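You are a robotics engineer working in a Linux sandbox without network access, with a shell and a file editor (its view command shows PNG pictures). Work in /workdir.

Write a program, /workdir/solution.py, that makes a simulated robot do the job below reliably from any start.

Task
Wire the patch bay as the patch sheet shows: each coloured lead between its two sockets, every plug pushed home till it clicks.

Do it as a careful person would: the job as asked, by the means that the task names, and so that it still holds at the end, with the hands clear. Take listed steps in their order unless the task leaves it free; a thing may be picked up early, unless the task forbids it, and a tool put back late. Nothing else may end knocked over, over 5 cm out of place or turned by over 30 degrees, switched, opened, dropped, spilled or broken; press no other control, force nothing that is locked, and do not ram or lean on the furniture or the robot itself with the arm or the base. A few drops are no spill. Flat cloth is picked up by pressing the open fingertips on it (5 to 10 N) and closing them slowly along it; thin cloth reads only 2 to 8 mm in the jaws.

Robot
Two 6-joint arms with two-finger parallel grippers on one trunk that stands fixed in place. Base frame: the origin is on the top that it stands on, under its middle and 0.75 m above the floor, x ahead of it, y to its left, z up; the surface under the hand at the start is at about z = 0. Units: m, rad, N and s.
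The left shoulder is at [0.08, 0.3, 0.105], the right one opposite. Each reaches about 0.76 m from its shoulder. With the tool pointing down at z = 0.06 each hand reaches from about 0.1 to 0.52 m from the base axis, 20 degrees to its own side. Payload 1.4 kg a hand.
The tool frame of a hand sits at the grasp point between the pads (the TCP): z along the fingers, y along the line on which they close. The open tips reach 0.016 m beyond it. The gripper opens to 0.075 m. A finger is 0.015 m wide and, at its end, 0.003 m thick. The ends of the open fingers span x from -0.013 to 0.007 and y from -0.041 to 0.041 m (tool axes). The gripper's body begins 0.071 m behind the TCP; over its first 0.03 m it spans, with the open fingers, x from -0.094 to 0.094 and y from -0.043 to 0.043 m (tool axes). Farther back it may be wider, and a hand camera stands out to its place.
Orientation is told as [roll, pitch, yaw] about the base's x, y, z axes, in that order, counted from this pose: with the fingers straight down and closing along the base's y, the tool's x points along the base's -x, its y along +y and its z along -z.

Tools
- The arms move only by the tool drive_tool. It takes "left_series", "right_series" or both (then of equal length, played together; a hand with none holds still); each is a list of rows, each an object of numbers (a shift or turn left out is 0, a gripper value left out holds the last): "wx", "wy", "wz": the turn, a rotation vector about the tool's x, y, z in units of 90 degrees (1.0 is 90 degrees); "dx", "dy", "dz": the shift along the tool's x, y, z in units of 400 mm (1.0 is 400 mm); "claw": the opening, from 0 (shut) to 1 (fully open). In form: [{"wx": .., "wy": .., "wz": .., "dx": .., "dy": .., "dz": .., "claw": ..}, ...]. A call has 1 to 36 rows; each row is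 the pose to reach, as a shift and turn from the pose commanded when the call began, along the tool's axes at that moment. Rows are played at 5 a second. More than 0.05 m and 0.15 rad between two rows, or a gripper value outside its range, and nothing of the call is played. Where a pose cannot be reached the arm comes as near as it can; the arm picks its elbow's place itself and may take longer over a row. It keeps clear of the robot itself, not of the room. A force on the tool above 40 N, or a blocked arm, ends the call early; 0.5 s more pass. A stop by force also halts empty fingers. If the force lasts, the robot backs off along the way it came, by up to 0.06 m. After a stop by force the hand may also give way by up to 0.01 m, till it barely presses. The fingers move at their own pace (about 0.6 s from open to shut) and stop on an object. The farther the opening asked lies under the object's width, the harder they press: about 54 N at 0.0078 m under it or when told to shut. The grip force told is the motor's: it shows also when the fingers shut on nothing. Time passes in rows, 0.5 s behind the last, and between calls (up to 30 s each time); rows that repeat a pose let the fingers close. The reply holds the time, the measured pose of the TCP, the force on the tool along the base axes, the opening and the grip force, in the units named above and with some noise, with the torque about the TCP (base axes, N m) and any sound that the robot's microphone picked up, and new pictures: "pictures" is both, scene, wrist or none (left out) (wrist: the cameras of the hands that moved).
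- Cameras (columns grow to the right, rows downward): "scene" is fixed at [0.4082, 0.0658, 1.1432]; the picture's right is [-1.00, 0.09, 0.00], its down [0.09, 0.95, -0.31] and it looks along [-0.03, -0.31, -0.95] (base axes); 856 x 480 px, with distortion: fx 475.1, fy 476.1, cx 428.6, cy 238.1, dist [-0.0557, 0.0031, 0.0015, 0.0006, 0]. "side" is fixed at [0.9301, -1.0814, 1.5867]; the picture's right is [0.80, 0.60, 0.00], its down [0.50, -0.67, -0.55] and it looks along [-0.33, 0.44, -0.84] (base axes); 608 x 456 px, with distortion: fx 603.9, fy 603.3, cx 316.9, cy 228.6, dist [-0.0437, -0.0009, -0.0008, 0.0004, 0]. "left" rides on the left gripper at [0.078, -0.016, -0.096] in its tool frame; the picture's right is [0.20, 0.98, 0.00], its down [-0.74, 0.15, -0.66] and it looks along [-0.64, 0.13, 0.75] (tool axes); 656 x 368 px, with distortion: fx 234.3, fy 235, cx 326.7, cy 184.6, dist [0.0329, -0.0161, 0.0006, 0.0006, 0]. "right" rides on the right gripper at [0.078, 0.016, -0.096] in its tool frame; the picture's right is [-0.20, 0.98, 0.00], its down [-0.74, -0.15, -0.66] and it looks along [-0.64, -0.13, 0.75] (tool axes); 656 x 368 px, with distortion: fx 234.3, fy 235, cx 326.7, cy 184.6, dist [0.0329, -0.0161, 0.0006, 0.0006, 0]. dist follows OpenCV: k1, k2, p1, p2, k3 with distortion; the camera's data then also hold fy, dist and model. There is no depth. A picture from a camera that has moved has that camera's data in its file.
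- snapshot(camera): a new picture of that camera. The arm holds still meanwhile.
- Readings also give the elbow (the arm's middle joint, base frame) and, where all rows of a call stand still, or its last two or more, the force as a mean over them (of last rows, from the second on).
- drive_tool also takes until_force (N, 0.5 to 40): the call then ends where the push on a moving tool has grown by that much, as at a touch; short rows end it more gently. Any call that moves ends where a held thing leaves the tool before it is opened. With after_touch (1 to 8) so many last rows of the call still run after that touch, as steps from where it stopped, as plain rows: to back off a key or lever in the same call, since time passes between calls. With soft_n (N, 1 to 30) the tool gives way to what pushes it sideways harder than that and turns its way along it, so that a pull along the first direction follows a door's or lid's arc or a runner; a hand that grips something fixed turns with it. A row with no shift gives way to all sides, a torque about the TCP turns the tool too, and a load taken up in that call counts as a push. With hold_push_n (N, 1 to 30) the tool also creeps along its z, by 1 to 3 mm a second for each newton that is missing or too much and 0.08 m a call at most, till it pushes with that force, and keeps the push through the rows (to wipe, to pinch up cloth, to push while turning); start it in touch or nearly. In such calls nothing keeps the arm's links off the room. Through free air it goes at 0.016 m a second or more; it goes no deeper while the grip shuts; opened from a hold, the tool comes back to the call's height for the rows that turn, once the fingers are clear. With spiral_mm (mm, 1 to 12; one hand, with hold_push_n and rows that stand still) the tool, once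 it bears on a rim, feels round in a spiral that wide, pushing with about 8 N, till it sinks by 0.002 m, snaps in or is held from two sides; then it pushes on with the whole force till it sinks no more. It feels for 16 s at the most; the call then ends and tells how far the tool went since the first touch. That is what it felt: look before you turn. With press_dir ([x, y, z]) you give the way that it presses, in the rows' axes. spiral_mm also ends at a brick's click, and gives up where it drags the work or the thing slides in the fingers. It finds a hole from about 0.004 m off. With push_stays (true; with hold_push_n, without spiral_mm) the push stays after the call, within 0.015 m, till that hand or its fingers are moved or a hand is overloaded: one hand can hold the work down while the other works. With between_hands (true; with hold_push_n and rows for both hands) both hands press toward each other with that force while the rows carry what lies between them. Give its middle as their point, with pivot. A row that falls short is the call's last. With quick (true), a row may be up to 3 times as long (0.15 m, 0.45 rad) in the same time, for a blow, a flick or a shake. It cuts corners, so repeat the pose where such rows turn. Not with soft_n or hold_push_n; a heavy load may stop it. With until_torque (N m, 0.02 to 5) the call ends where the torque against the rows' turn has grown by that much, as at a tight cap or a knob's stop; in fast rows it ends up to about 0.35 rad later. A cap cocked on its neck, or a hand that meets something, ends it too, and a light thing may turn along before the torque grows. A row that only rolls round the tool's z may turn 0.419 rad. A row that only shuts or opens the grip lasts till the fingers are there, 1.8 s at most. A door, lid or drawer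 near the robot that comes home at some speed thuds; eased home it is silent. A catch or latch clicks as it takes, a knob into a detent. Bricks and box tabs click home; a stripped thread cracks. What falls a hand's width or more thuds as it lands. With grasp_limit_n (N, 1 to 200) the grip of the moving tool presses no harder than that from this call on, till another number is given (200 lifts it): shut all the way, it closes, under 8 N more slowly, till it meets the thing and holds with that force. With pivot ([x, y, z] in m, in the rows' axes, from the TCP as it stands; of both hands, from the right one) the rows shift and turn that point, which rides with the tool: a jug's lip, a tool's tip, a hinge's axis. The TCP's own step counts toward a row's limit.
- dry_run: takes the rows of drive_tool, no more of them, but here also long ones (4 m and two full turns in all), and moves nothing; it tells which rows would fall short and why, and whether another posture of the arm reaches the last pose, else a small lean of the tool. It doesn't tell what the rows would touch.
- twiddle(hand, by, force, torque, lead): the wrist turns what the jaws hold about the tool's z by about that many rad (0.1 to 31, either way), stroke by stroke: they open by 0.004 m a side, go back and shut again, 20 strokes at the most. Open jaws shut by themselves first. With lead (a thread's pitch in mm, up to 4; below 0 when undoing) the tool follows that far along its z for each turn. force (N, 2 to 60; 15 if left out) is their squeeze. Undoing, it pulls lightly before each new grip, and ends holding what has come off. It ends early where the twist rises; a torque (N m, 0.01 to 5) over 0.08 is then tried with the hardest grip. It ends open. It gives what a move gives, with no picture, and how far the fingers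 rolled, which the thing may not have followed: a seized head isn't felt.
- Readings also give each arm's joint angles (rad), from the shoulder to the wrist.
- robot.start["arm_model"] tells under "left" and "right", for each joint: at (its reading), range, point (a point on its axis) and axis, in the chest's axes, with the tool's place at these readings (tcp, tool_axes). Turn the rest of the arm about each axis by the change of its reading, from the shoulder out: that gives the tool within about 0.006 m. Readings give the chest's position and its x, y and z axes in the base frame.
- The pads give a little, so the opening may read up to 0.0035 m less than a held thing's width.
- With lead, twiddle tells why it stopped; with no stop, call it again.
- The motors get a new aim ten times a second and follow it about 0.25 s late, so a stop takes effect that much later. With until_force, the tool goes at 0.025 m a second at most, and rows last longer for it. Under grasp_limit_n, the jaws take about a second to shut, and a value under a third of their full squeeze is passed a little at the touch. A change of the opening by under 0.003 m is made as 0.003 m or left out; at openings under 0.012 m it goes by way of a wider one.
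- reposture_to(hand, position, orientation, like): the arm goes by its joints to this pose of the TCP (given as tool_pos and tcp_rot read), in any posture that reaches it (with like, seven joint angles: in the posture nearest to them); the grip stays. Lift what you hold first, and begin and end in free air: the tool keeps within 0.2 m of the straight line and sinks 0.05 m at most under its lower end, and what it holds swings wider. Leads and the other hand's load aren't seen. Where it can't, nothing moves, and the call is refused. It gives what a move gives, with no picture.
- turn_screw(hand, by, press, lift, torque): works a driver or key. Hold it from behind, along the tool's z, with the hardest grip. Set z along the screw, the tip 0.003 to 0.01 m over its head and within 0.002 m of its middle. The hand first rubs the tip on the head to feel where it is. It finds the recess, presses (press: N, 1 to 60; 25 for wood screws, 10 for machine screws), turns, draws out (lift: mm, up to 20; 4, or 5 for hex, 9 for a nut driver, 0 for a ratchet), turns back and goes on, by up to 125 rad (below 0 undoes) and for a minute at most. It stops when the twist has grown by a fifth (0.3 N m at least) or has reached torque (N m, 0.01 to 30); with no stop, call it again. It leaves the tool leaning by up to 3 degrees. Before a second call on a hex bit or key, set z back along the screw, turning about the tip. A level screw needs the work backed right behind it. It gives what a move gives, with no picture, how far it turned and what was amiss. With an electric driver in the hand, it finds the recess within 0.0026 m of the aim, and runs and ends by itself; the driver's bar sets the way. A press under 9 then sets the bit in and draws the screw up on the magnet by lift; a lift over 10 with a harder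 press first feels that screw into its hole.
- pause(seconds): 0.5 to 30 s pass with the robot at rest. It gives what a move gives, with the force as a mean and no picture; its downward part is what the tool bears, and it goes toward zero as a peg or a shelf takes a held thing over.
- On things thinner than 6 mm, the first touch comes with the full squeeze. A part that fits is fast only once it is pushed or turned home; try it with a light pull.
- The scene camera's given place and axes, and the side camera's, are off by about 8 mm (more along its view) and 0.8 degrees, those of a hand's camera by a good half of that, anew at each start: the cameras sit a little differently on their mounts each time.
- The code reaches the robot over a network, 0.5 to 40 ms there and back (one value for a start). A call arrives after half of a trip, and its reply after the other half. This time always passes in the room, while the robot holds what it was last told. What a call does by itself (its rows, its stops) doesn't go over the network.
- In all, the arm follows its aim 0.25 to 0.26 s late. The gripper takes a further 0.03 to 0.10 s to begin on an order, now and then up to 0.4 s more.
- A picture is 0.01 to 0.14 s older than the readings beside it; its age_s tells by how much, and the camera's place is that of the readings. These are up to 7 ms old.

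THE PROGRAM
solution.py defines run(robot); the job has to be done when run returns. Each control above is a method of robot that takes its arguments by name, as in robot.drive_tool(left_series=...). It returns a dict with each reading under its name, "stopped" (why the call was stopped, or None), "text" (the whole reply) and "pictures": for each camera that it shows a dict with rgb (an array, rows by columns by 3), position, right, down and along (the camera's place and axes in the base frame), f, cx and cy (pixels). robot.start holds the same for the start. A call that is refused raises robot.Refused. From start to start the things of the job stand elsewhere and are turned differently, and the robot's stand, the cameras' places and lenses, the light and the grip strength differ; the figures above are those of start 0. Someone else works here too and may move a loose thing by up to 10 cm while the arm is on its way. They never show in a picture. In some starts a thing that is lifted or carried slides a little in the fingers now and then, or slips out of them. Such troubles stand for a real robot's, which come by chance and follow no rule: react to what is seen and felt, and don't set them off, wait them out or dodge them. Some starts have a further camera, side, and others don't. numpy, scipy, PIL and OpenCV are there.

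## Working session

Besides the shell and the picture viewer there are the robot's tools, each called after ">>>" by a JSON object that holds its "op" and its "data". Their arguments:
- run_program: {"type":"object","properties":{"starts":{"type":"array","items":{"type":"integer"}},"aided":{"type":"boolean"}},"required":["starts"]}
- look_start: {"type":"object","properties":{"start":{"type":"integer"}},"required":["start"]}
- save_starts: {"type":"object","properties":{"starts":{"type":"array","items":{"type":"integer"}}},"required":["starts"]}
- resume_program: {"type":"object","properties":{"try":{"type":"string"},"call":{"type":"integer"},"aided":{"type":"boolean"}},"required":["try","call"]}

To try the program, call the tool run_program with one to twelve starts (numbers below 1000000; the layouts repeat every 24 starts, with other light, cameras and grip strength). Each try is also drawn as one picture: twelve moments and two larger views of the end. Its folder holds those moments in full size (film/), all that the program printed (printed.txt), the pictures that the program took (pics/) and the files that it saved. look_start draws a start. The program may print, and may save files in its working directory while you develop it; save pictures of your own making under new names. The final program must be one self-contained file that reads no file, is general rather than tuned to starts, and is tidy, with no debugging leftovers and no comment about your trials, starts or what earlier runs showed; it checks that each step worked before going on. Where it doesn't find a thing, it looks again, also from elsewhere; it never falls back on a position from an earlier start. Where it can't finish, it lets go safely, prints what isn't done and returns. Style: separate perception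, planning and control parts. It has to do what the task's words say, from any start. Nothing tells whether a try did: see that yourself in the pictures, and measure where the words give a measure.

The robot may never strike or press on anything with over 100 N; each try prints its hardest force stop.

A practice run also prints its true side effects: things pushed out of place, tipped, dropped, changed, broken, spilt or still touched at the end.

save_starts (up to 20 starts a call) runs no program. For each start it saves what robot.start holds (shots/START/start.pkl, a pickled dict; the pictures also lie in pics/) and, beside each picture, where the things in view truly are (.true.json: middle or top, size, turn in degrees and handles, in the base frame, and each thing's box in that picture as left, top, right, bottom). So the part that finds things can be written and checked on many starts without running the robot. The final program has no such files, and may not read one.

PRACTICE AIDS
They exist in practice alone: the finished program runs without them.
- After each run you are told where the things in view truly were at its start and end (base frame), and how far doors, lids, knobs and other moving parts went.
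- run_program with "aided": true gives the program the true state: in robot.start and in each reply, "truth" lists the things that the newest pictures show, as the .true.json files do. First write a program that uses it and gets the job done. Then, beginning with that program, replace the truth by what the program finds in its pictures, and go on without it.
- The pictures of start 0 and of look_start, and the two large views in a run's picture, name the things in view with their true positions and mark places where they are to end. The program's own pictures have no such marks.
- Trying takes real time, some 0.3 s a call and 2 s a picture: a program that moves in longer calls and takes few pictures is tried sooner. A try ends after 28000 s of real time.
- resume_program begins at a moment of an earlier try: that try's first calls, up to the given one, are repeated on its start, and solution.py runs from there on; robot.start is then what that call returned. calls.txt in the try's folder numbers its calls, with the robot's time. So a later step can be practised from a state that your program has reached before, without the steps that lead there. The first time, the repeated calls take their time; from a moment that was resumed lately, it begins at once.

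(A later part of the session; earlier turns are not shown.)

```bash
cd /workdir && cat src/75_scout.py src/80_picker.py
```

```text
# =============================================================================
# Control: getting about and looking round
# =============================================================================

TRAVEL_HEIGHT = 0.26


def overhead(hand, room, pose):
    """The place, heading and tilt of a pose high over the given one. The heading does not wrap within the wrist's range."""
    heading, _ = stance_of(pose)
    place = pose.to_world(PAD) * [1, 1, 0] + TRAVEL_HEIGHT * UP
    bearing = heading_of(place - room.shoulder)
    tries = grid_of(np.arange(0.0, 0.2, 0.02), np.arange(-40.0, 61.0, 5.0))
    tries = tries[np.argsort(500 * tries[:, 0] + abs(tries[:, 1] - 20 * np.cos(np.radians(heading - bearing))))]
    places = place + tries[:, :1] * ahead(bearing)
    poses = tool_at(PAD, places, heading, tries[:, 1])
    best = int((hand.arm.reaches(poses, 0.05) & (room.clearance(poses) > 0.02)).argmax())
    return np.append(places[best], [bearing + wrapped(heading - bearing), tries[best, 1]])


def travel(hand, room, goal, **options):
    """Go to the goal with an empty hand: straight if that is clear, else high above everything."""
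    start = hand.aim
    line = Pose.stack([start] + interpolate(start, [goal], 0.02, 0.1))
    gaps = room.clearance(line, 0.04, ARCH_TOP - BAY_HEIGHT)
    way = []
    if gaps.min() < np.clip(min(gaps[0], gaps[-1]) - 0.002, 0.0, 0.015) or start.gap_to(goal)[1] > 1.2:
        stations = np.linspace(overhead(hand, room, start), overhead(hand, room, goal), 5)
        stations[1:-1, 0] = np.maximum(stations[1:-1, 0], room.bay.p[0] - 0.02)
        way = list(tool_at(PAD, stations[:, :3], stations[:, 3], stations[:, 4]))
    return hand.move(*way, goal, **options)


class Scout:
    """Finds the bay, the sheet and the leads, and calibrates the arm on the way."""

    # Places of the tool (from the bay's middle, on the table), headings, tilts and rolls.
    BAY_LOOKS = ((0.02, 0.0, 0.14, 0, 5, 0), (0.02, -0.07, 0.11, 40, 5, 0), (-0.01, -0.05, 0.09, 0, 20, 15),
                 (-0.01, 0.05, 0.09, 0, 20, -15), (0.02, 0.07, 0.11, -40, 5, 0), (0.03, 0.0, 0.11, 60, 10, 0),
                 (0.03, 0.0, 0.11, -60, 10, 0), (0.0, 0.0, 0.11, 0, 10, 0))
    # Places of the tool from the foot of the sheet, headings and tilts.
    SHEET_LOOKS = ((0.16, 0.1, 0.18, -100, 30), (0.16, 0.2, 0.18, -80, 20), (0.2, 0.0, 0.2, -105, 25), (0.2, -0.1, 0.2, -115, 20))
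    # Places on the table, from the bay's middle, where a lead is looked for when the scene camera doesn't show it.
    TABLE_LOOKS = ((-0.08, 0.2), (-0.08, 0.36), (0.05, 0.42), (0.05, 0.22), (0.04, -0.22), (0.07, -0.36), (-0.06, -0.22), (-0.1, 0.0))

    def __init__(self, robot, hand):
        self.robot, self.hand = robot, hand
        self.scene_fix = Pose(np.zeros(3))
        self.overviews = []

    def scene(self):
        view = View(self.robot.snapshot(camera="scene")["pictures"]["scene"])
        view.pose = self.scene_fix @ view.pose
        return view

    def find_bay(self):
        """The bay's pose in the scene camera's picture, with the hand moved aside if it hides it."""
        hand, shoulder = self.hand, self.hand.arm.points[0]
        guess = Pose([0.3, shoulder[1], BAY_HEIGHT])
        for aside in (None, 0.3, -0.25):
            if aside is not None:
                hand.move(Pose([0.33, shoulder[1] + aside, 0.2], attitude(0, 15)))
            self.overviews.append(self.scene())
            bay, score = find_plate(self.overviews[-1], guess, 0.25, range(-30, 31, 3))
            if score > 0.45:
                return bay
        raise Trouble("the patch bay was not found")

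    def calibrate(self, seen):
        """Look at the sockets from several sides. Gives the bay's true pose."""
        hand, calibration = self.hand, Calibration(self.hand.arm, seen)
        for x, y, z, heading, tilt, roll in self.BAY_LOOKS:
            if len(calibration.sightings) == 5:
                break
            view = hand.look(Pose(calibration.bay.p * [1, 1, 0] + [x, y, z], attitude(heading, tilt, roll)), claw=1)
            sighting = survey_sockets(view, calibration.bay)
            if sighting:
                calibration.add(view, *sighting)
                calibration.fit()
        if len(calibration.sightings) < 3:
            raise Trouble("the sockets could not be made out")
        self.scene_fix = calibration.bay @ seen.inverse()
        for view in self.overviews:
            view.pose = self.scene_fix @ view.pose
        return calibration.bay

    def read_sheet(self, bay):
        """The pose of the sheet's stand, and the two sockets of each colour."""
        hand, place = self.hand, bay.p * [1, 1, 0]
        hand.move(Pose(place + [0.01, 0.3, 0.16], attitude(45, 20)))
        fits, stand = np.zeros((len(SOCKETS), len(HUES) + 1)), None
        for look in (None,) + self.SHEET_LOOKS:
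            guess = stand or Pose(place + [-0.13, -0.25, 0.0])
            if look:
                pose = guess @ Pose(look[:3], attitude(*look[3:]))
                view = hand.look(*[Pose(place + [0.03, 0.0, 0.2], attitude(-30, 20))] * (look == self.SHEET_LOOKS[0]), pose, claw=0)
                blank_out_hand(view, 0.004)
            else:
                view = self.scene()
                self.overviews.append(view)
            seen = survey_card(view, guess, (0.02, 0.025), 0) if stand else survey_card(view, guess, (0.22, 0.45), 40)
            if seen:
                stand, fits = stand or seen, fits + dot_colours(view, seen)
                if wiring_of(fits):
                    return stand, wiring_of(fits)
        raise Trouble("the patch sheet could not be read")

    def find_lead(self, room, planner, colour, hints=()):
        """The plugs of a lead that lies on the table, from close by, and a map of the other leads."""
        clutter, places = self.spot_lead(room, colour)
        targets = [*hints, *places] + [room.bay.p * [1, 1, 0] + [x, y, 0] for x, y in self.TABLE_LOOKS]
        found, looked = [], []
        while targets and not (len(found) > 1 and found[0].score > 0.82 and found[1].score > 0.8):
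            target = targets.pop(0)
            if any(norm(target - place) < 0.035 for place in looked):
                continue
            looked.append(target)
            plugs = self.look_for_plugs(room, planner, colour, target, clutter)
            found = distinct(found + plugs, 0.022)
            targets = [plug.at(GRIP_PLACE) for plug in plugs] + targets
            if found and found[0].score > 0.82:
                place, aside = found[0].at(GRIP_PLACE), np.cross(found[0].axis, UP)
                targets = [plug.at(GRIP_PLACE) for plug in found[1::-1]] + [place + 0.1 * aside, place - 0.1 * aside]
        if not found or found[0].score < 0.82:
            raise Trouble(f"the {colour} lead was not found on the table")
        return [plug for plug in found[:2] if plug.score > 0.75 * found[0].score], clutter

    def spot_lead(self, room, colour):
        """A map of the other leads, and where the scene camera shows or has shown plugs of this one."""
        views = [self.scene()] + self.overviews[::-1]
        clutter, hints = Clutter(colour, room.bay.p + [0.0, 0.06, 0.0]), []
        for view in views:
            room.blank_out(view)
            plugs = [plug for plug in lying_plugs(view, colour, room.bay.p[:2] + [0, 0.06], (0.19, 0.55))[:2] if plug.score > 0.72]
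            places = [plug.at(GRIP_PLACE) for plug in plugs]
            if view is views[0]:
                clutter.update(view, plugs, 3.0)
            if len(plugs) == 2 and norm(places[0] - places[1]) < 0.12 and plugs[1].score > 0.8:
                return clutter, [np.mean(places, axis=0)] + hints
            hints += places
        return clutter, hints

    def look_for_plugs(self, room, planner, colour, target, clutter):
        pose = planner.viewpoint(target, heading_of(target - room.shoulder) / 3)
        if pose is None:
            return []
        travel(self.hand, room, pose, claw=1)
        view = self.hand.look(rest=0)
        room.blank_out(view)
        plugs = lying_plugs(view, colour, target[:2], (0.14, 0.18))
        plugs = [plug for plug in plugs[:2] if plug.score > max(0.7, 0.75 * plugs[0].score)]
        blank_out_hand(view, self.hand.width)
        clutter.update(view, plugs, 0.3)
        return plugs


# =============================================================================
# Control: taking a lead off the table
# =============================================================================

SLACK, NARROW, AJAR, WIDE = 0.24, 0.33, 0.38, 0.42
CARRY_HEIGHT = 0.335
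LIKED = 1


def holds_barrel(hand):
    return 0.011 < hand.width < 0.0148


def hoisting(hand, room, held):
    """Poses that lift the held plug till its partner hangs clear above the other leads."""
    poses = [hand.aim]
    for height in (0.14, 0.24, CARRY_HEIGHT):
        place = poses[-1].to_world(held.tip) * [1, 1, 0] + height * UP
        poses.append(carry_pose(hand.arm, room, held.tip, place, stance_of(poses[-1])[0], upright_tilt(held)))
    return poses[1:]


class Picker:
    """Takes one plug of a lead and lifts it upright, with the other one hanging beside it."""

    def __init__(self, hand, room, scout):
        self.hand, self.room, self.scout = hand, room, scout
        self.planner = TablePlanner(hand.arm, room)
        self.way_up = []

    def take(self, colour, tried):
        """Lift a lead by a plug. Gives that plug in the tool's frame, and the side on which its partner hangs.

        tried counts the holds, by the partner's side and the place, that have led nowhere so far.
        """
        hand, hints = self.hand, []
        for _ in range(9):
            plugs, clutter = self.scout.find_lead(self.room, self.planner, colour, hints)
            sides = sides_of(plugs)
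            holds = [(plug, place, 30 * (side != LIKED) + 120 * (place != GRIP_PLACE) - 100 * place + 100 * tried[side, place])
                     for plug, side in zip(plugs, sides) for place in (GRIP_PLACE,) + CABLE_PLACES]
            grasp = self.planner.grasp(holds, plugs, clutter)
            if grasp is None:
                raise Trouble(f"the {colour} lead lies out of reach")
            side = sides[plugs.index(grasp.plug)]
            tried[side, grasp.place] += 1
            held = self.pinch(colour, grasp, clutter)
            if held is not None and (grasp.place != GRIP_PLACE or held.axis[0] < 0):
                self.drag(held, side, clutter, 0.08)
            elif held is not None and (held := self.stand_up(colour, held, side, clutter)):
                way = hoisting(hand, self.room, held)
                self.way_up += way
                view = hand.look(*way, step=0.035, calm=True)
                if holds_barrel(hand):
                    return held, hanging_side(view, colour, held) or side
            hints = [hand.pose.to_world(PAD) * [1, 1, 0]]
            self.let_go()
        raise Trouble(f"the {colour} lead could not be picked up")

    def pinch(self, colour, grasp, clutter):
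        """Close the fingers on a lying lead, after a close look. Gives its plug in the tool's frame, or None."""
        hand, planner = self.hand, self.planner
        for _ in range(3):
            before = grasp
            if norm(hand.aim.to_world(PAD) - grasp.spot) > 0.05:
                travel(hand, self.room, planner.steepest(grasp.spot + 0.06 * UP, grasp.heading, grasp.tilt), claw=AJAR)
            view = hand.look(planner.steepest(grasp.spot + 0.022 * UP, grasp.heading, grasp.tilt), step=0.02, claw=AJAR)
            plugs = self.close_look(view, colour, grasp.plug, clutter)
            grasp = plugs and planner.grasp([(plugs[0], grasp.place, 0)], plugs, clutter, grasp.heading)
            if not grasp:
                return None
            if norm(grasp.spot - before.spot) < 0.015 and abs(wrapped(grasp.heading - before.heading)) < 15:
                break
        self.settle(on_table(grasp.spot, grasp.heading, grasp.tilt), 0.012)
        hand.move(claw=0, rest=2)
        caught = holds_barrel(hand) if grasp.place == GRIP_PLACE else 0.002 < hand.width < 0.0075
        return self.in_jaws(grasp.plug) if caught else None

    def settle(self, goal, height):
        """Bring the fingertips down on the table at the goal, from that height."""
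        hand = self.hand
        aim = goal.shifted(np.clip(hand.aim.p - hand.pose.p, -0.003, 0.003) * [1, 1, 0])
        hand.move(aim.shifted(height * UP), aim.shifted(-0.002 * UP), step=0.008, rest=1)
        error = np.clip(goal.to_world(PAD) - hand.pose.to_world(PAD), -0.012, 0.012) * [1, 1, 0]
        if norm(error) > 0.005:
            hand.move(hand.aim.shifted(error + 0.006 * UP), hand.aim.shifted(error), rest=1)

    def in_jaws(self, plug):
        """A lying plug in the tool's frame, as it sits once the jaws have shut on it."""
        held = plug.moved(on_table(self.hand.pose.to_world(PAD), *stance_of(self.hand.pose)).inverse())
        return Plug(held.middle * [1, 0, 1], held.axis * [1, 0, 1])

    def close_look(self, view, colour, expected, clutter):
        """The plug that lies about as expected, then its partner if that shows close by."""
        place = expected.at(GRIP_PLACE)
        plugs = [plug for plug in lying_plugs(view, colour, place[:2], (0.03, 0.03), 0.0) if plug.score > 0.6]
        plugs.sort(key=lambda plug: 25 * norm(plug.at(GRIP_PLACE) - place) + norm(plug.axis - expected.axis) - plug.score)
        if not plugs or norm(plugs[0].at(GRIP_PLACE) - place) > 0.035 or plugs[0].axis @ expected.axis < 0.6:
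            return []
        plugs = plugs[:1] + [plug for plug in plugs[1:2] if plug.score > 0.7]
        self.room.blank_out(view)
        blank_out_hand(view, self.hand.width)
        clutter.update(view, plugs, 0.25)
        return plugs

    def stand_up(self, colour, held, side, clutter):
        """Drag the plug in the jaws to where it is clear and can be held steeply, and stand it up. Gives it as it sits, or None."""
        hand = self.hand
        for attempt in range(4):
            plug = held.moved(hand.pose)
            crossed = attempt < 2 and clutter.gaps(lead_marks(plug.at(GRIP_PLACE), -plug.axis, side))[6:].min() < 0.002
            raising = 48 < upright_tilt(held) < 60.5 and not crossed and self.planner.raising(hand.pose, held, side)
            if raising:
                self.way_up = [hand.pose.shifted(0.002 * UP), hand.pose.shifted(0.008 * UP), *raising]
                view = hand.look(*self.way_up[1:], step=0.02, angle_step=0.1)
                if not holds_barrel(hand):
                    return None
                held = held_plug([view], colour, held, 0.004)
                if abs((PAD - held.middle) @ held.axis - GRIP_PLACE) < 0.012 and 42 < upright_tilt(held) < 62:
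                    return held
                hand.move(*self.way_up[::-1], step=0.02, angle_step=0.1)
            elif not self.drag(held, side, clutter, 0.08 if crossed else 0.02):
                return None
            if not (held := self.swivel(colour, held, clutter)):
                return None
        return None

    def drag(self, held, side, clutter, least):
        """Drag the held lead toward a stage. Tells whether it came along."""
        hand = self.hand
        path = self.planner.drag(hand.pose, held.moved(hand.pose), side, clutter, least)
        if path:
            hand.move(*(pose.shifted(0.009 * UP) for pose in [hand.pose] + path), path[-1].shifted(0.002 * UP),
                      step=0.015, angle_step=0.08)
        return bool(path) and hand.width > 0.002

    def swivel(self, colour, held, clutter):
        """Slacken the grip on the lying plug, tilt the hand back round it, and grip again. Gives the plug as it sits, or None."""
        hand, (heading, _) = self.hand, stance_of(self.hand.pose)
        plug = held.moved(hand.pose)
        plug = Plug.through(plug.at(GRIP_PLACE) * [1, 1, 0] + BARREL_RADIUS * UP, GRIP_PLACE, plug.axis * [1, 1, 0])
        _, tilt = stance_of(self.planner.steepest(plug.at(GRIP_PLACE), heading, STEEP))
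        hand.move(claw=SLACK, rest=1)
        view = hand.look(on_table(plug.at(GRIP_PLACE), heading, tilt).shifted(0.003 * UP), step=0.015, angle_step=0.12)
        for seen in self.close_look(view, colour, plug, clutter):
            if abs(view.tool.to_own(seen.at(GRIP_PLACE))[1]) < 0.006:
                plug = seen
        self.settle(on_table(plug.at(GRIP_PLACE), heading, tilt), 0.002)
        hand.move(claw=0, rest=2)
        return self.in_jaws(plug) if holds_barrel(hand) else None

    def let_go(self):
        """Open the fingers, and rise from the table."""
        hand = self.hand
        hand.move(claw=AJAR, rest=1)
        heading, tilt = stance_of(hand.aim)
        place = hand.aim.to_world(PAD)
        if place[2] < 0.05:
            hand.move(*(self.planner.steepest(place * [1, 1, 0] + height * UP, heading, tilt) for height in (0.03, 0.07)), step=0.025)

    def lay_down(self):
        """Put the hanging lead back where it was lifted from."""
        self.hand.move(*self.way_up[:-4:-1], step=0.03, calm=True)
        self.hand.move(*self.way_up[-4::-1], step=0.02, angle_step=0.1)
        self.let_go()
```

```bash
cd /workdir && cat src/85_fitter.py src/50_arm.py; cat e24.py; cat dev.py
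```

```text
# =============================================================================
# Control: plugs and sockets
# =============================================================================

# Where a lead's free plug is from the held one: hanging (ahead, left), and standing upright (left).
HANGING_APART, STANDING_APART = np.array([0.004, 0.043]), 0.057
PRESS_TILT = 15.0


class Fitter:
    """Sets held plugs into sockets, takes upright ones, and presses them home."""

    # Where to aim next after a miss: (ahead, left) of the hole as it is seen.
    PROBING = np.array([(0, 0), (2, 0), (-2, 0), (0, 1.8), (0, -1.8), (4, 0), (-4, 0), (2.5, 2.5), (-2.5, -2.5)]) / 1000

    def __init__(self, hand, room):
        self.hand, self.room = hand, room
        self.filled = {}
        self.home = set()

    def look(self, *goals, **options):
        """A picture whose pose is corrected by the empty sockets in it."""
        view = self.hand.look(*goals, **options)
        view.sockets, _ = fix_view(view, self.room.bay, self.empty())
        return view

    def empty(self):
        return [number for number in range(len(SOCKETS)) if number not in self.filled]

    def check_held(self, colour):
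        if not holds_barrel(self.hand):
            raise Trouble(f"the {colour} plug slipped from the fingers")

    def upright(self, held, place, heading):
        return tool_at(held.tip, place, heading, upright_tilt(held))

    def land(self, colour, held, number, heading, side, tries):
        """Lower the lead till its free plug rests on the bay to that side, and the held one is just over the socket.

        Where the free plug leans, it is set down anew. Gives the held plug as it sits now, and the free plug or None.
        """
        hand, bay, hole = self.hand, self.room.bay, self.room.holes[number]
        axes = ahead(heading + np.array([0, 90 * side]))
        spot = hole + STANDING_APART * axes[1]
        aim, hanging = spot, held.tip + HANGING_APART @ axes @ attitude(heading, upright_tilt(held))
        way = [carry_pose(hand.arm, self.room, hanging, spot * [1, 1, 0] + height * UP, heading, upright_tilt(held))
               for height in (CARRY_HEIGHT, 0.24, 0.16)]
        hand.move(way.pop(0), step=0.03, calm=True)
        for attempt in range(tries):
            self.check_held(colour)
            hand.move(*way, self.upright(held, aim - HANGING_APART @ axes + 0.035 * UP, heading), step=0.02, angle_step=0.08, calm=True)
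            view = self.look(self.upright(held, hole + 0.02 * UP, heading), self.upright(held, hole + 0.012 * UP, heading), step=0.012)
            self.check_held(colour)
            held, free = held_plug([view], colour, held, 0.004), self.find_standing(view, colour, spot, 0.035, hole)
            if free is None or free.lean < 14 + 4 * attempt or attempt == tries - 1:
                return held, free if free and can_be_taken(free, hole, heading) else None
            shift = 0.7 * (free.at(BOOT_END) - free.tip) * [1, 1, 0]
            tip = bay.to_own(free.tip + shift)[:2]
            aim = aim + shift - bay.R @ np.append(tip - np.clip(tip, 0.014 - BAY_HALF, BAY_HALF - 0.014), 0)
            way = []
            hand.move(self.upright(held, aim - HANGING_APART @ axes + 0.1 * UP, heading), step=0.02, calm=True)

    def find_standing(self, view, colour, spot, reach, shun):
        """The plug that rests on the bay or in a socket round the spot, other than that over shun."""
        plugs = []
        for reach, most_lean, enough in ((reach, 27, 1.0), (0.06, 65, 0.8)):
            plugs += [plug for plug in standing_plugs(view, colour, spot, reach, self.room.holes[self.empty()], most_lean)
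                      if norm((plug.middle - shun)[:2]) > 0.018]
            if plugs and distinct(plugs)[0].score > enough:
                return distinct(plugs)[0]
        return None

    def seat(self, colour, held, number, heading):
        """Set the held plug into the socket, as far as its first catch, and let go. Gives it as it sits, or None."""
        hand, hole = self.hand, self.room.holes[number]
        for ahead_by, left_by in self.PROBING:
            target = hole + ahead_by * ahead(heading) + left_by * ahead(heading + 90)
            held, height = self.align(colour, held, target, heading)
            top = hand.aim
            depth = self.push_in(held, height, heading)
            self.check_held(colour)
            if depth > 0.006:
                self.filled[number] = colour
                hand.move(hand.pose, step=0.02)
                return seated_plug([self.look(claw=NARROW)], colour, hole)
            hand.move(top.shifted(0.005 * UP), step=0.01)
        return None

    def push_in(self, held, height, heading):
        """Lower the held plug with a growing push, rocking it where it binds. Gives how deep it went."""
        hand = self.hand
        top, start, sunk = hand.aim, hand.pose.to_world(held.tip)[2], 0.003
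        mouth = held.at(TIP - 0.005)
        for force, rocks in ((1.5, 0), (2.0, 0), (4.0, 0), (6.0, 0), (6.0, 4), (7.0, 7)):
            goal = top.shifted(-(sunk + 0.005) * UP)
            leans = np.radians(rocks) * np.array([[1, 0], [-1, 0], [0, 0.5], [0, -0.5], [0, 0]] if rocks else [[0, 0]])
            goals = [Pose.placing(mouth, goal.to_world(mouth), turn(lean @ [ahead(heading + 90), ahead(heading)]) @ goal.R) for lean in leans]
            hand.move(*(hand.arm.braced(goal, held.tip, -force * UP) for goal in goals), step=0.007, angle_step=0.05, rest=1)
            sunk = start - hand.pose.to_world(held.tip)[2]
            depth = sunk - height - 0.0005 * force
            if depth > 0.0155 or force > 1.5 and depth < 0.003:
                break
        return depth

    def align(self, colour, held, target, heading):
        """Bring the held plug's tip just over the target. Gives the plug, and how high its tip is."""
        hand, views = self.hand, []
        goal = self.upright(held, target + 0.008 * UP, heading)
        for attempt in range(7):
            views.append(self.look(goal, step=0.008))
            self.check_held(colour)
            held = held_plug(views[-3:], colour, held, 0.003 if attempt else 0.004)
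            plug = held.moved(views[-1].tool)
            error = target + 0.004 * UP - plug.tip
            if norm(error[:2]) < 0.0008 + 0.0002 * attempt and abs(error[2]) < 0.005 and plug.lean < 2.5 + attempt:
                break
            righting = np.cross(plug.axis, -UP) * (plug.lean > 1.5)
            goal = Pose.placing(held.tip, hand.aim.to_world(held.tip) + error, turn(righting) @ hand.aim.R)
        return held, plug.tip[2] - target[2]

    def take_upright(self, colour, plug, heading, find):
        """Take a plug that stands about as given; find(view) tells how it does. Gives it in the tool's frame, or None."""
        hand = self.hand
        for _ in range(3):
            view = self.look(self.behind(grasp_pose(plug, heading), 0.032), step=0.02, claw=WIDE)
            before, plug = plug, find(view)
            if plug is None:
                return None
            if norm(plug.at(-0.017) - before.at(-0.017)) < 0.012:
                break
        goal = grasp_pose(plug, heading).shifted(hand.pose.p - view.tool.p)
        hand.move(goal, step=0.012, rest=1)
        if norm(goal.p - hand.pose.p) > 0.004:
            hand.move(hand.aim.shifted(goal.p - hand.pose.p), step=0.01, rest=1)
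        guess = plug.moved(hand.pose.shifted(view.tool.p - view.reckoned.p).inverse())
        hand.move(claw=0, rest=2)
        if holds_barrel(hand):
            return Plug(guess.middle * [1, 0, 1], guess.axis * [1, 0, 1])
        hand.move(claw=WIDE, rest=1)
        self.back_off()
        return None

    def behind(self, pose, distance):
        """The pose drawn back and a little up, with the camera raised where it would come too near the robot."""
        heading, _ = stance_of(pose)
        place = pose.to_world(PAD) - distance * ahead(heading) + 0.008 * UP
        poses = Pose.placing(PAD, place, turn(np.radians(np.arange(0, 45, 3))[:, None] * ahead(heading + 90)) @ pose.R)
        gaps = np.minimum(self.room.clearance(poses), 0.004)
        return poses[int(gaps.argmax())]

    def back_off(self):
        self.hand.move(self.behind(self.hand.aim, 0.028), step=0.02)

    def withdraw(self, number):
        """Get clear of the plug in a socket, and rise behind it.

        The front corner of a finger may have passed through a loop of cable, so it is first lowered and drawn back.
        """
        hand = self.hand
        heading, tilt = stance_of(hand.aim)
        stations = ((np.interp(tilt, [15, 50], [-0.03, 0.004]), 0.178, min(tilt, 26)), (0.03, 0.178, 26), (0.03, 0.27, 33))
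        hand.move(*(stance_near(hand.arm, self.room, CORNER, self.room.holes[number] * [1, 1, 0] - back * ahead(heading) + height * UP, heading, slant)
                    for back, height, slant in stations), step=0.025)

    def draw_out(self, colour, held):
        """Lift the held plug till its tip is clear of the bay's top."""
        hand, start = self.hand, self.hand.pose
        goal = start.shifted((BAY_HEIGHT + 0.014 - start.to_world(held.tip)[2]) * UP)
        for force in (0.0, 6.0, 12.0):
            hand.move(hand.arm.braced(goal, held.tip, force * UP), step=0.012)
            self.check_held(colour)
            if hand.pose.to_world(held.tip)[2] > BAY_HEIGHT + 0.003:
                return
        raise Trouble(f"the {colour} plug would not come out")

    def press(self, colour, number, plug, heading):
        """Push the plug in a socket home, coming from above and going back there. Tells whether it clicked."""
        hand, hole = self.hand, self.room.holes[number]
        hand.move(tool_at(FINGERTIP, hole * [1, 1, 0] + 0.14 * UP, heading, PRESS_TILT), step=0.025, claw=AJAR)
        for _ in range(2):
            if number not in self.home and self.take_boot(colour, hole, plug, heading):
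                self.bear_down(number)
        self.withdraw(number)
        return number in self.home

    def bear_down(self, number):
        """Push on the shoulder of the plug whose boot is in the fingers, harder and harder till it clicks."""
        hand = self.hand
        top, hand.heard = hand.pose, ""
        for force in (6, 14, 19, 24):
            sunk = top.p[2] - hand.pose.p[2]
            hand.move(hand.arm.braced(top.shifted(-(sunk + 0.004) * UP), FINGERTIP, -force * UP), step=0.012, rest=1)
            if "snap" in hand.heard:
                self.home.add(number)
                break
        hand.move(hand.pose, step=0.02)
        hand.move(claw=NARROW, rest=1, grasp_limit_n=200)

    def take_boot(self, colour, hole, plug, heading):
        """Close the fingertips lightly on the boot of a plug in a socket, and stand it straight."""
        hand = self.hand
        view = self.look(tool_at(FINGERTIP, plug.at(BOOT), heading, PRESS_TILT), step=0.015, claw=NARROW)
        for _ in range(3):
            seen = seated_plug([view], colour, hole)
            plug = seen if seen.score > 0.6 else plug
            for _ in range(2):
                error = plug.at(BOOT) - view.tool.to_world(FINGERTIP)
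                if norm(error) > 0.0016 and norm(hand.aim.p - hand.pose.p) < 0.018:
                    view = self.look(hand.aim.shifted(error))
            hand.move(claw=0, rest=2, grasp_limit_n=6)
            if 0.0055 < hand.width < 0.0108:
                if plug.lean > 2.5:
                    hand.move(hand.aim.shifted((hole - plug.at(BOOT)) * [1, 1, 0]), rest=1)
                return True
            plug = Plug(plug.middle + (0.005 if hand.width > 0.008 else -0.005) * UP, plug.axis)
            view = self.look(claw=NARROW, grasp_limit_n=200)
        return False

    def leave(self):
        """Rise till the fingertips are above the loops."""
        heading, _ = stance_of(self.hand.aim)
        place = self.hand.aim.to_world(PAD) * [1, 1, 0] - 0.01 * ahead(heading) + 0.23 * UP
        self.hand.move(stance_near(self.hand.arm, self.room, PAD, place, heading, 30.0), step=0.03)


# =============================================================================
# Arm model: kinematics, and what the joint readings are off by
# =============================================================================

JOINTS = [0, 1, 3, 4, 5, 6]


class Arm:
    """Kinematics of one arm, with joint offsets, sag and the hand camera's mounting error."""

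    LINK_MASSES = (1.0, 1.0, 0.5, 0.9)
    SAG_PER_NM = np.radians([0.0, 0.14, 0.11, 0.4, 0.5, 0.0])
    SLACK = np.radians([0.0, -0.85, 0.15, 0.0, 0.0, 0.0])
    GIVE_PER_NM = 1 / np.array([80.0, 80.0, 80.0, 9.3, 9.5, 10.0])

    def __init__(self, start, side):
        model = start["arm_model"][side]
        chest = Pose(start["chest position"], np.transpose(start["chest axes"]))
        self.rest = np.array(model["at"])[JOINTS]
        self.low, self.high = np.array(model["range"])[JOINTS].T
        self.points = chest.to_world(np.array(model["point"])[JOINTS])
        self.axes = unit(np.array(model["axis"])[JOINTS]) @ chest.R.T
        u, _, vt = np.linalg.svd(np.transpose(model["tool_axes"]))
        self.tool = chest @ Pose(model["tcp"], u @ vt)
        self.ahead, _ = self.inverse(Pose(self.points[0] * [1, 1, 0] + [0.27, 0.0, 0.12], FINGERS_DOWN))
        self.adjust(np.zeros(15))

    def adjust(self, errors):
        """Take the joints' offsets, the camera's mounting error, and the error of the tool's place right ahead."""
        self.offsets, self.mount = self.SLACK + errors[:6], errors[6:12]
        bent = self.ahead + self.offsets + self.sag(self.ahead)
        self.shift = errors[12:15] + self.forward(self.ahead).p - self.forward(bent).p

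    def chain(self, q):
        """Tool pose, joint points and joint axes at the angles q (which may be stacked)."""
        link = Pose(np.zeros(q.shape[:-1] + (3,)), np.broadcast_to(np.eye(3), q.shape[:-1] + (3, 3)))
        turns = turn(self.axes * (q - self.rest)[..., None])
        points, axes = [], []
        for i, point in enumerate(self.points):
            points.append(link.p + link.R @ point)
            axes.append(link.R @ self.axes[i])
            link = link @ Pose(point - turns[..., i, :, :] @ point, turns[..., i, :, :])
        return link @ self.tool, np.stack(points, -2), np.stack(axes, -2)

    def forward(self, q):
        return self.chain(q)[0]

    def inverse(self, goal, margin=0.0):
        """Joint angles nearest to the goal pose(s) within the joints' ranges, and by how much they miss."""
        away = goal.p - self.points[0]
        q = np.zeros(goal.p.shape[:-1] + (6,)) + [0.0, 0.5, 1.3, 1.1, np.pi / 2, 0.0]
        q[..., 0] = np.arctan2(away[..., 1], away[..., 0]) * self.axes[0, 2]
        low, high = self.low + margin, self.high - margin
        for _ in range(25):
            tool, points, axes = self.chain(q)
            miss = np.concatenate([goal.p - tool.p, 0.1 * rotvec_of(goal.R @ np.swapaxes(tool.R, -1, -2))], -1)
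            effect = np.concatenate([np.cross(axes, tool.p[..., None, :] - points), 0.1 * axes], -1)
            pull = (effect @ miss[..., None])[..., 0]
            effect = effect * ~(((q <= low) & (pull < 0)) | ((q >= high) & (pull > 0)))[..., None]
            step = np.linalg.solve(effect @ np.swapaxes(effect, -1, -2) + 1e-4 * np.eye(6), effect @ miss[..., None])[..., 0]
            q = np.clip(q + step / np.maximum(1, 2.5 * np.abs(step).max(axis=-1, keepdims=True)), low, high)
            if np.abs(step).max() < 1e-4:
                break
        return q, norm(miss)

    def sag(self, q):
        """How far the weight of the links bends each joint."""
        tool, points, axes = self.chain(q)
        joint = np.moveaxis(points, -2, 0)
        centres = ((joint[1] + joint[2]) / 2, (joint[2] + joint[3]) / 2, joint[4], joint[5] + 0.03 * tool.R[..., 2])
        torque = 0.0
        for centre, mass, carriers in zip(centres, self.LINK_MASSES, (2, 3, 4, 6)):
            moment = np.cross(centre[..., None, :] - points, -9.8 * mass * UP)
            torque = torque + np.sum(axes * moment, axis=-1) * (np.arange(6) < carriers)
        return torque * self.SAG_PER_NM

    def correction(self, q):
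        """The motion that takes the hand from where it is read to where it truly is."""
        return self.forward(q + self.offsets + self.sag(q)).shifted(self.shift) @ self.forward(q).inverse()

    def true_camera(self, q, told):
        return self.correction(q) @ told @ Pose(self.mount[:3], turn(self.mount[3:]))

    def reading_for(self, goal):
        """The pose(s) to command for the true goal, or for the nearest that the joints allow."""
        q, _ = self.inverse(goal.shifted(-self.shift))
        q = q - self.offsets - self.sag(q)
        cramped = ((q < self.low + 0.02) | (q > self.high - 0.02)).any(axis=-1)
        if cramped.any():
            q = np.where(cramped[..., None], self.inverse(self.forward(q), 0.02)[0], q)
        return self.forward(q)

    def braced(self, goal, point, force):
        """What to aim at so that the soft joints hold the goal while a point of the tool exerts the force."""
        q, _ = self.inverse(goal)
        tool, points, axes = self.chain(q)
        torque = np.sum(axes * np.cross(tool.to_world(point) - points, force), axis=-1)
        return self.forward(q + torque * self.GIVE_PER_NM)

    def reaches(self, goal, margin=0.04):
        """Whether the true goal(s) can be had with that much room to the joints' limits."""
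        q, miss = self.inverse(goal.shifted(-self.shift), -0.1)
        q = q - self.offsets - self.sag(q)
        return (miss < 5e-4) & ((q > self.low + margin) & (q < self.high - margin)).all(axis=-1)


class Calibration:
    """Fits the arm's errors and the bay's pose to all sightings of the sockets so far."""

    SPREAD = np.concatenate([np.radians([0.6, 0.4, 0.4, 2.4, 2.0, 2.2]), [0.003, 0.003, 0.007], [0.008] * 3,
                             [0.002] * 3, [0.03, 0.03, 0.05]])

    def __init__(self, arm, bay):
        self.arm, self.first_guess, self.bay = arm, bay, bay
        self.values = np.zeros(len(self.SPREAD))
        self.sightings = []

    def add(self, view, numbers, pixels):
        self.lens = view
        self.sightings.append((view.angles, view.told, numbers, pixels))

    def fit(self):
        """Gives the typical error, in pixels, of each sighting."""
        angles, told, numbers, pixels = zip(*self.sightings)
        angles, told = np.array(angles), Pose.stack(told)
        which = np.repeat(np.arange(len(numbers)), [len(part) for part in numbers])
        sockets, pixels = SOCKETS[np.concatenate(numbers)], np.concatenate(pixels)

        def errors(values):
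            x = values * self.SPREAD
            self.arm.adjust(x[:15])
            self.bay = self.first_guess.nudged(np.array([x[15], x[16], 0, 0, 0, x[17]]))
            seen = self.arm.true_camera(angles, told).inverse()[which].to_world(self.bay.to_world(sockets)[:, None])
            return self.lens.project(seen[:, 0], Pose(np.zeros(3))) - pixels
        self.values = least_squares(lambda x: np.append(errors(x) / 1.2, x), self.values,
                                    loss="soft_l1", f_scale=2.0, max_nfev=12).x
        left = norm(errors(self.values))
        return np.array([np.median(left[which == i]) for i in range(len(numbers))])


def main(robot):
    if robot.start['clock']>0: job,i=restore(robot);JOB[0]=job
    else:
        job=JOB[0]=Job(robot);record(robot.start);job.survey();i=0
        say('bay',mm(job.room.bay.p,1),'sheet corner',mm(job.room.stand.to_world([0,0.17,0])),job.wiring)
    for i in range(i,LAST):
        job.hand.move();checkpoint(job,i);step=next_step(job.wiring,job.fitter.filled,job.fitter.home,job.left_out)
        if not job.advance(): break
        note(step[0][0]+step[1][:2],f"{job.hand.reply['clock']:.0f}")
    else: job.hand.move();checkpoint(job,LAST)
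    if len(job.fitter.home)==10: job.inspect()
    note('home',len(job.fitter.home))
LAST=25;WATCHING=False
# ---- development harness (not part of the final program)
import pickle, time, os, copy, glob, traceback, io
from collections import namedtuple
np.set_printoptions(precision=4,suppress=True,linewidth=170)
KEYS=('clock','left_','right_','chest ')
def extra(r): return ' | '.join(l for l in r['text'].split('\n') if not l.startswith(KEYS+('stops so far',)) and 'joints allow' not in l)
STACK=[];CALL=[0];TRUTH=[[]];JOB=[None];NOTES=[]
def say(*a):
    with open('trace.txt','a') as f: print(*a,file=f)
def note(*a):
    s=' '.join(str(x) for x in a);NOTES.append(s);say('##',s)
def mm(v,d=0): return '['+' '.join(f'{x*1000:.{d}f}' for x in v)+']'
def taxis(t):
    y=np.radians(t['yaw']);k=np.radians(t['tilt'])
    return np.array([-np.sin(y)*np.sin(k),np.cos(y)*np.sin(k),-np.cos(k)])
def tplugs(col): return [Plug(t['centre'],taxis(t)) for t in TRUTH[0] if t['name']==col+' jack plug']
def ypr(R):
    a=Rotation.from_matrix(R@FINGERS_DOWN).as_euler('ZYX',degrees=True);return f'{a[0]:.0f}/{-a[1]:.0f}/{a[2]:.0f}'
def record(r,**k):
    d={a:b for a,b in r.items() if a!='pictures'};d['pictures']={n:{a:(b if a!='rgb' else cv2.imencode('.png',b)[1]) for a,b in p.items()} for n,p in r.get('pictures',{}).items()}
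    d.update(k,call=CALL[0],tag='.'.join(STACK))
    with open('log.pkl','ab') as f: pickle.dump(d,f)
    if r.get('truth') and r.get('pictures'): TRUTH[0]=r['truth']
class Wrap:
    def __init__(s,robot): s.r=robot;s.start=robot.start;s.Refused=robot.Refused
    def drive_tool(s,**k):
        r=s.r.drive_tool(**k);CALL[0]+=1;return r
    def dry_run(s,**k):
        r=s.r.dry_run(**k);CALL[0]+=1;return r
    def snapshot(s,**k):
        r=s.r.snapshot(**k);CALL[0]+=1;record(r);say(CALL[0],'snapshot',k);return r
_play=Hand.play
def play(self,readings,claw,**o):
    ok=_play(self,readings,claw,**o);r=self.reply;a=self.arm
    record(r,side=self.side,command=(self.command.p,self.command.R),cal=(a.offsets,a.mount,a.shift),filled=dict(JOB[0].fitter.filled) if hasattr(JOB[0],'fitter') else {})
    P=self.pose;x=extra(r)
    say(f"{CALL[0]} {'.'.join(STACK[-2:])} t={r['clock']:.0f} p={mm(P.to_world(PAD))} {ypr(P.R)} e={mm(self.reading.p-self.command.p)} w={self.width*1000:.1f} {x[:220]}")
    if r['stopped'] or 'short by' in x or r.get('heard') not in (None,'','snap'): note(CALL[0],'.'.join(STACK[-1:]),re.sub(r'right hand out of reach.*?can: |stops so far[^|]*\| |\(right hand\)| \(1 is at the shoulder\)','',x)[:70])
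    return ok
Hand.play=play
def short(x):
    if isinstance(x,Plug): return f'P({mm(x.middle,1)} {x.axis.round(2)} {x.score:.2f})'.replace('  ',' ')
    if isinstance(x,Clutter): return ''
    if isinstance(x,Grasp): return f'G({mm(x.spot)} {x.place} {x.aside} {x.heading:.0f}/{x.tilt:.0f})'
    if isinstance(x,(tuple,list)): return '('+', '.join(short(y) for y in x)+')'
    if isinstance(x,float): return f'{x:.4f}'
    if isinstance(x,Pose): return f'{mm(x.p,1)}'
    if isinstance(x,View): return 'view'
    return str(x)[:60]
def traced(cls,name):
    f=getattr(cls,name)
    def g(*a,**k):
        STACK.append(name)
        try:
            r=f(*a,**k)
            if r is not None or name in('pinch','take_upright','find_standing'): say('   <',name,short(r))
            return r
        finally: STACK.pop()
    setattr(cls,name,g)
for cls in (Scout,Picker,Fitter,Job):
    for name,f in list(vars(cls).items()):
        if callable(f) and not name.startswith('_') and name not in ('look','upright','check_held','in_jaws','settle','empty','behind','close_look','heading_at','scene','spot_lead','look_for_plugs','advance'): traced(cls,name)
_g=TablePlanner.grasp
def _grasp(*a,**k):
    r=_g(*a,**k);say('    grasp',short(r));return r
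TablePlanner.grasp=_grasp
def versus(p,col):
    T=tplugs(col)
    if not T: return ''
    t=min(T,key=lambda t:norm(t.middle-p.middle));d=max((t.axis,t.axis*[-1,-1,1]),key=lambda d:d@p.axis)
    return f'err {mm(p.middle-t.middle,1)} tip {mm(p.tip-t.middle-TIP*d,1)} {np.degrees(np.arccos(min(1,d@p.axis))):.0f}deg'
def truths(col): return ' T:'+' '.join(f'{mm(t.middle)}/{t.lean:.0f}' for t in tplugs(col)) if tplugs(col) else ''
def spy(name):
    f=globals()[name]
    def g(v,col,*a,**k):
        r=f(v,col,*a,**k);P=r if isinstance(r,list) else [r]
        if name=='held_plug':
            w=r.moved(v[-1].tool);say(f'     held th={upright_tilt(r):.0f} {mm(r.middle,1)} {r.score:.2f} tip {mm(w.tip,1)} lean {w.lean:.1f}',versus(w,col),'n',len(getattr(v[-1],'sockets',[])),'fix',mm(v[-1].tool.p-v[-1].reckoned.p,1),truths(col))
        else: say('    ',name,col,*[f'{mm(p.middle)}/{p.lean:.0f} {p.score:.2f} {versus(p,col)};' for p in P[:2]],truths(col))
        return r
    globals()[name]=g
_hs=hanging_side
def hanging_side(v,col,held):
    r=_hs(v,col,held);T=sorted(tplugs(col),key=lambda t:t.middle[2]);say('     hanging',r,truths(col),mm(v.tool.to_own(T[0].middle)) if T else '');return r
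for n in ('held_plug','lying_plugs','standing_plugs','seated_plug'): spy(n)
def _get(s): return {k:v for k,v in vars(s).items() if k not in('logs','grey','open','channels')}
def _set(s,d):
    vars(s).update(d);s.open=np.ones(s.rgb.shape[:2],np.float32);s.logs=np.log(s.rgb.astype(np.float32)+6);s.grey=np.log(s.rgb.mean(axis=2,dtype=np.float32)+12);s.channels={}
View.__getstate__=_get;View.__setstate__=_set
class Pk(pickle.Pickler):
    def persistent_id(s,o):
        if isinstance(o,Wrap): return 'robot'
        if isinstance(o,dict) and 'pictures' in o: return 'reply'
        if isinstance(o,type) and o.__module__==Job.__module__: return 'c'+o.__name__
def checkpoint(job,i):
    r=job.hand.reply;b=io.BytesIO();Pk(b).dump((job,i));open(f'ck_{CALL[0]:04d}_{r["clock"]:.1f}_{r["right_tool_pos"][0]:.4f}_{r["right_tool_pos"][1]:.4f}.pkl','wb').write(b.getvalue());say('CHECKPOINT',i,'call',CALL[0])
def restore(robot,pattern='*/ck_*'):
    r=robot.start;F=glob.glob(f'/workdir/runs/{pattern}.pkl')
    def d(f):
        c,x,y=map(float,os.path.basename(f)[:-4].split('_')[2:]);return abs(c-r['clock'])/100+abs(x-r['right_tool_pos'][0])+abs(y-r['right_tool_pos'][1])
    f=min(F,key=d);print('resume',f[14:],round(d(f),4));CALL[0]=int(os.path.basename(f).split('_')[1])
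    class U(pickle.Unpickler):
        def persistent_load(s,k): return robot if k=='robot' else r if k=='reply' else globals()[k[1:]]
    return U(open(f,'rb')).load()
import builtins;_print=builtins.print
def print(*a,**k):
    if not k and str(a[0]).startswith('Setback'): note(CALL[0],*a)
    else: _print(*a,**k)
def run(robot):
    robot=Wrap(robot);t=time.process_time()
    try: main(robot)
    except Trouble as e: note('TROUBLE',CALL[0],e)
    except Exception: note(re.sub(r'\s*[~^]{3,}','',traceback.format_exc())[-400:])
    print(' ; '.join(NOTES)[-900:]);print('cpu',round(time.process_time()-t))
WATCH=[False];EVERY=[]
def watch(job,y=-0.11):
    if WATCH[0]: return
    h=Hand(job.robot,'left');r=job.robot.dry_run if 0 else None
    h.reply=job.hand.reply;h.command=h.reading
    h.move(Pose([0.45,0.2,0.22],attitude(-50,35)),Pose([0.47,y,0.15],attitude(-85,50)),claw=0);WATCH[0]=True
_play2=Hand.play
def play2(self,readings,claw,**o):
    if not(WATCH[0] and self.side=='right'): return _play2(self,readings,claw,**o)
    n=4 if STACK and STACK[-1] in EVERY else 99;ok=True
    while readings and ok:
        part,readings=readings[:n],readings[n:]
        ok=_play2(self,part,claw,**(dict(o,pictures='none') if readings else o))
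        if STACK[-1:] not in (['align'],['bear_down'],['push_in']): self.robot.snapshot(camera='left')
    return ok
Hand.play=play2
```

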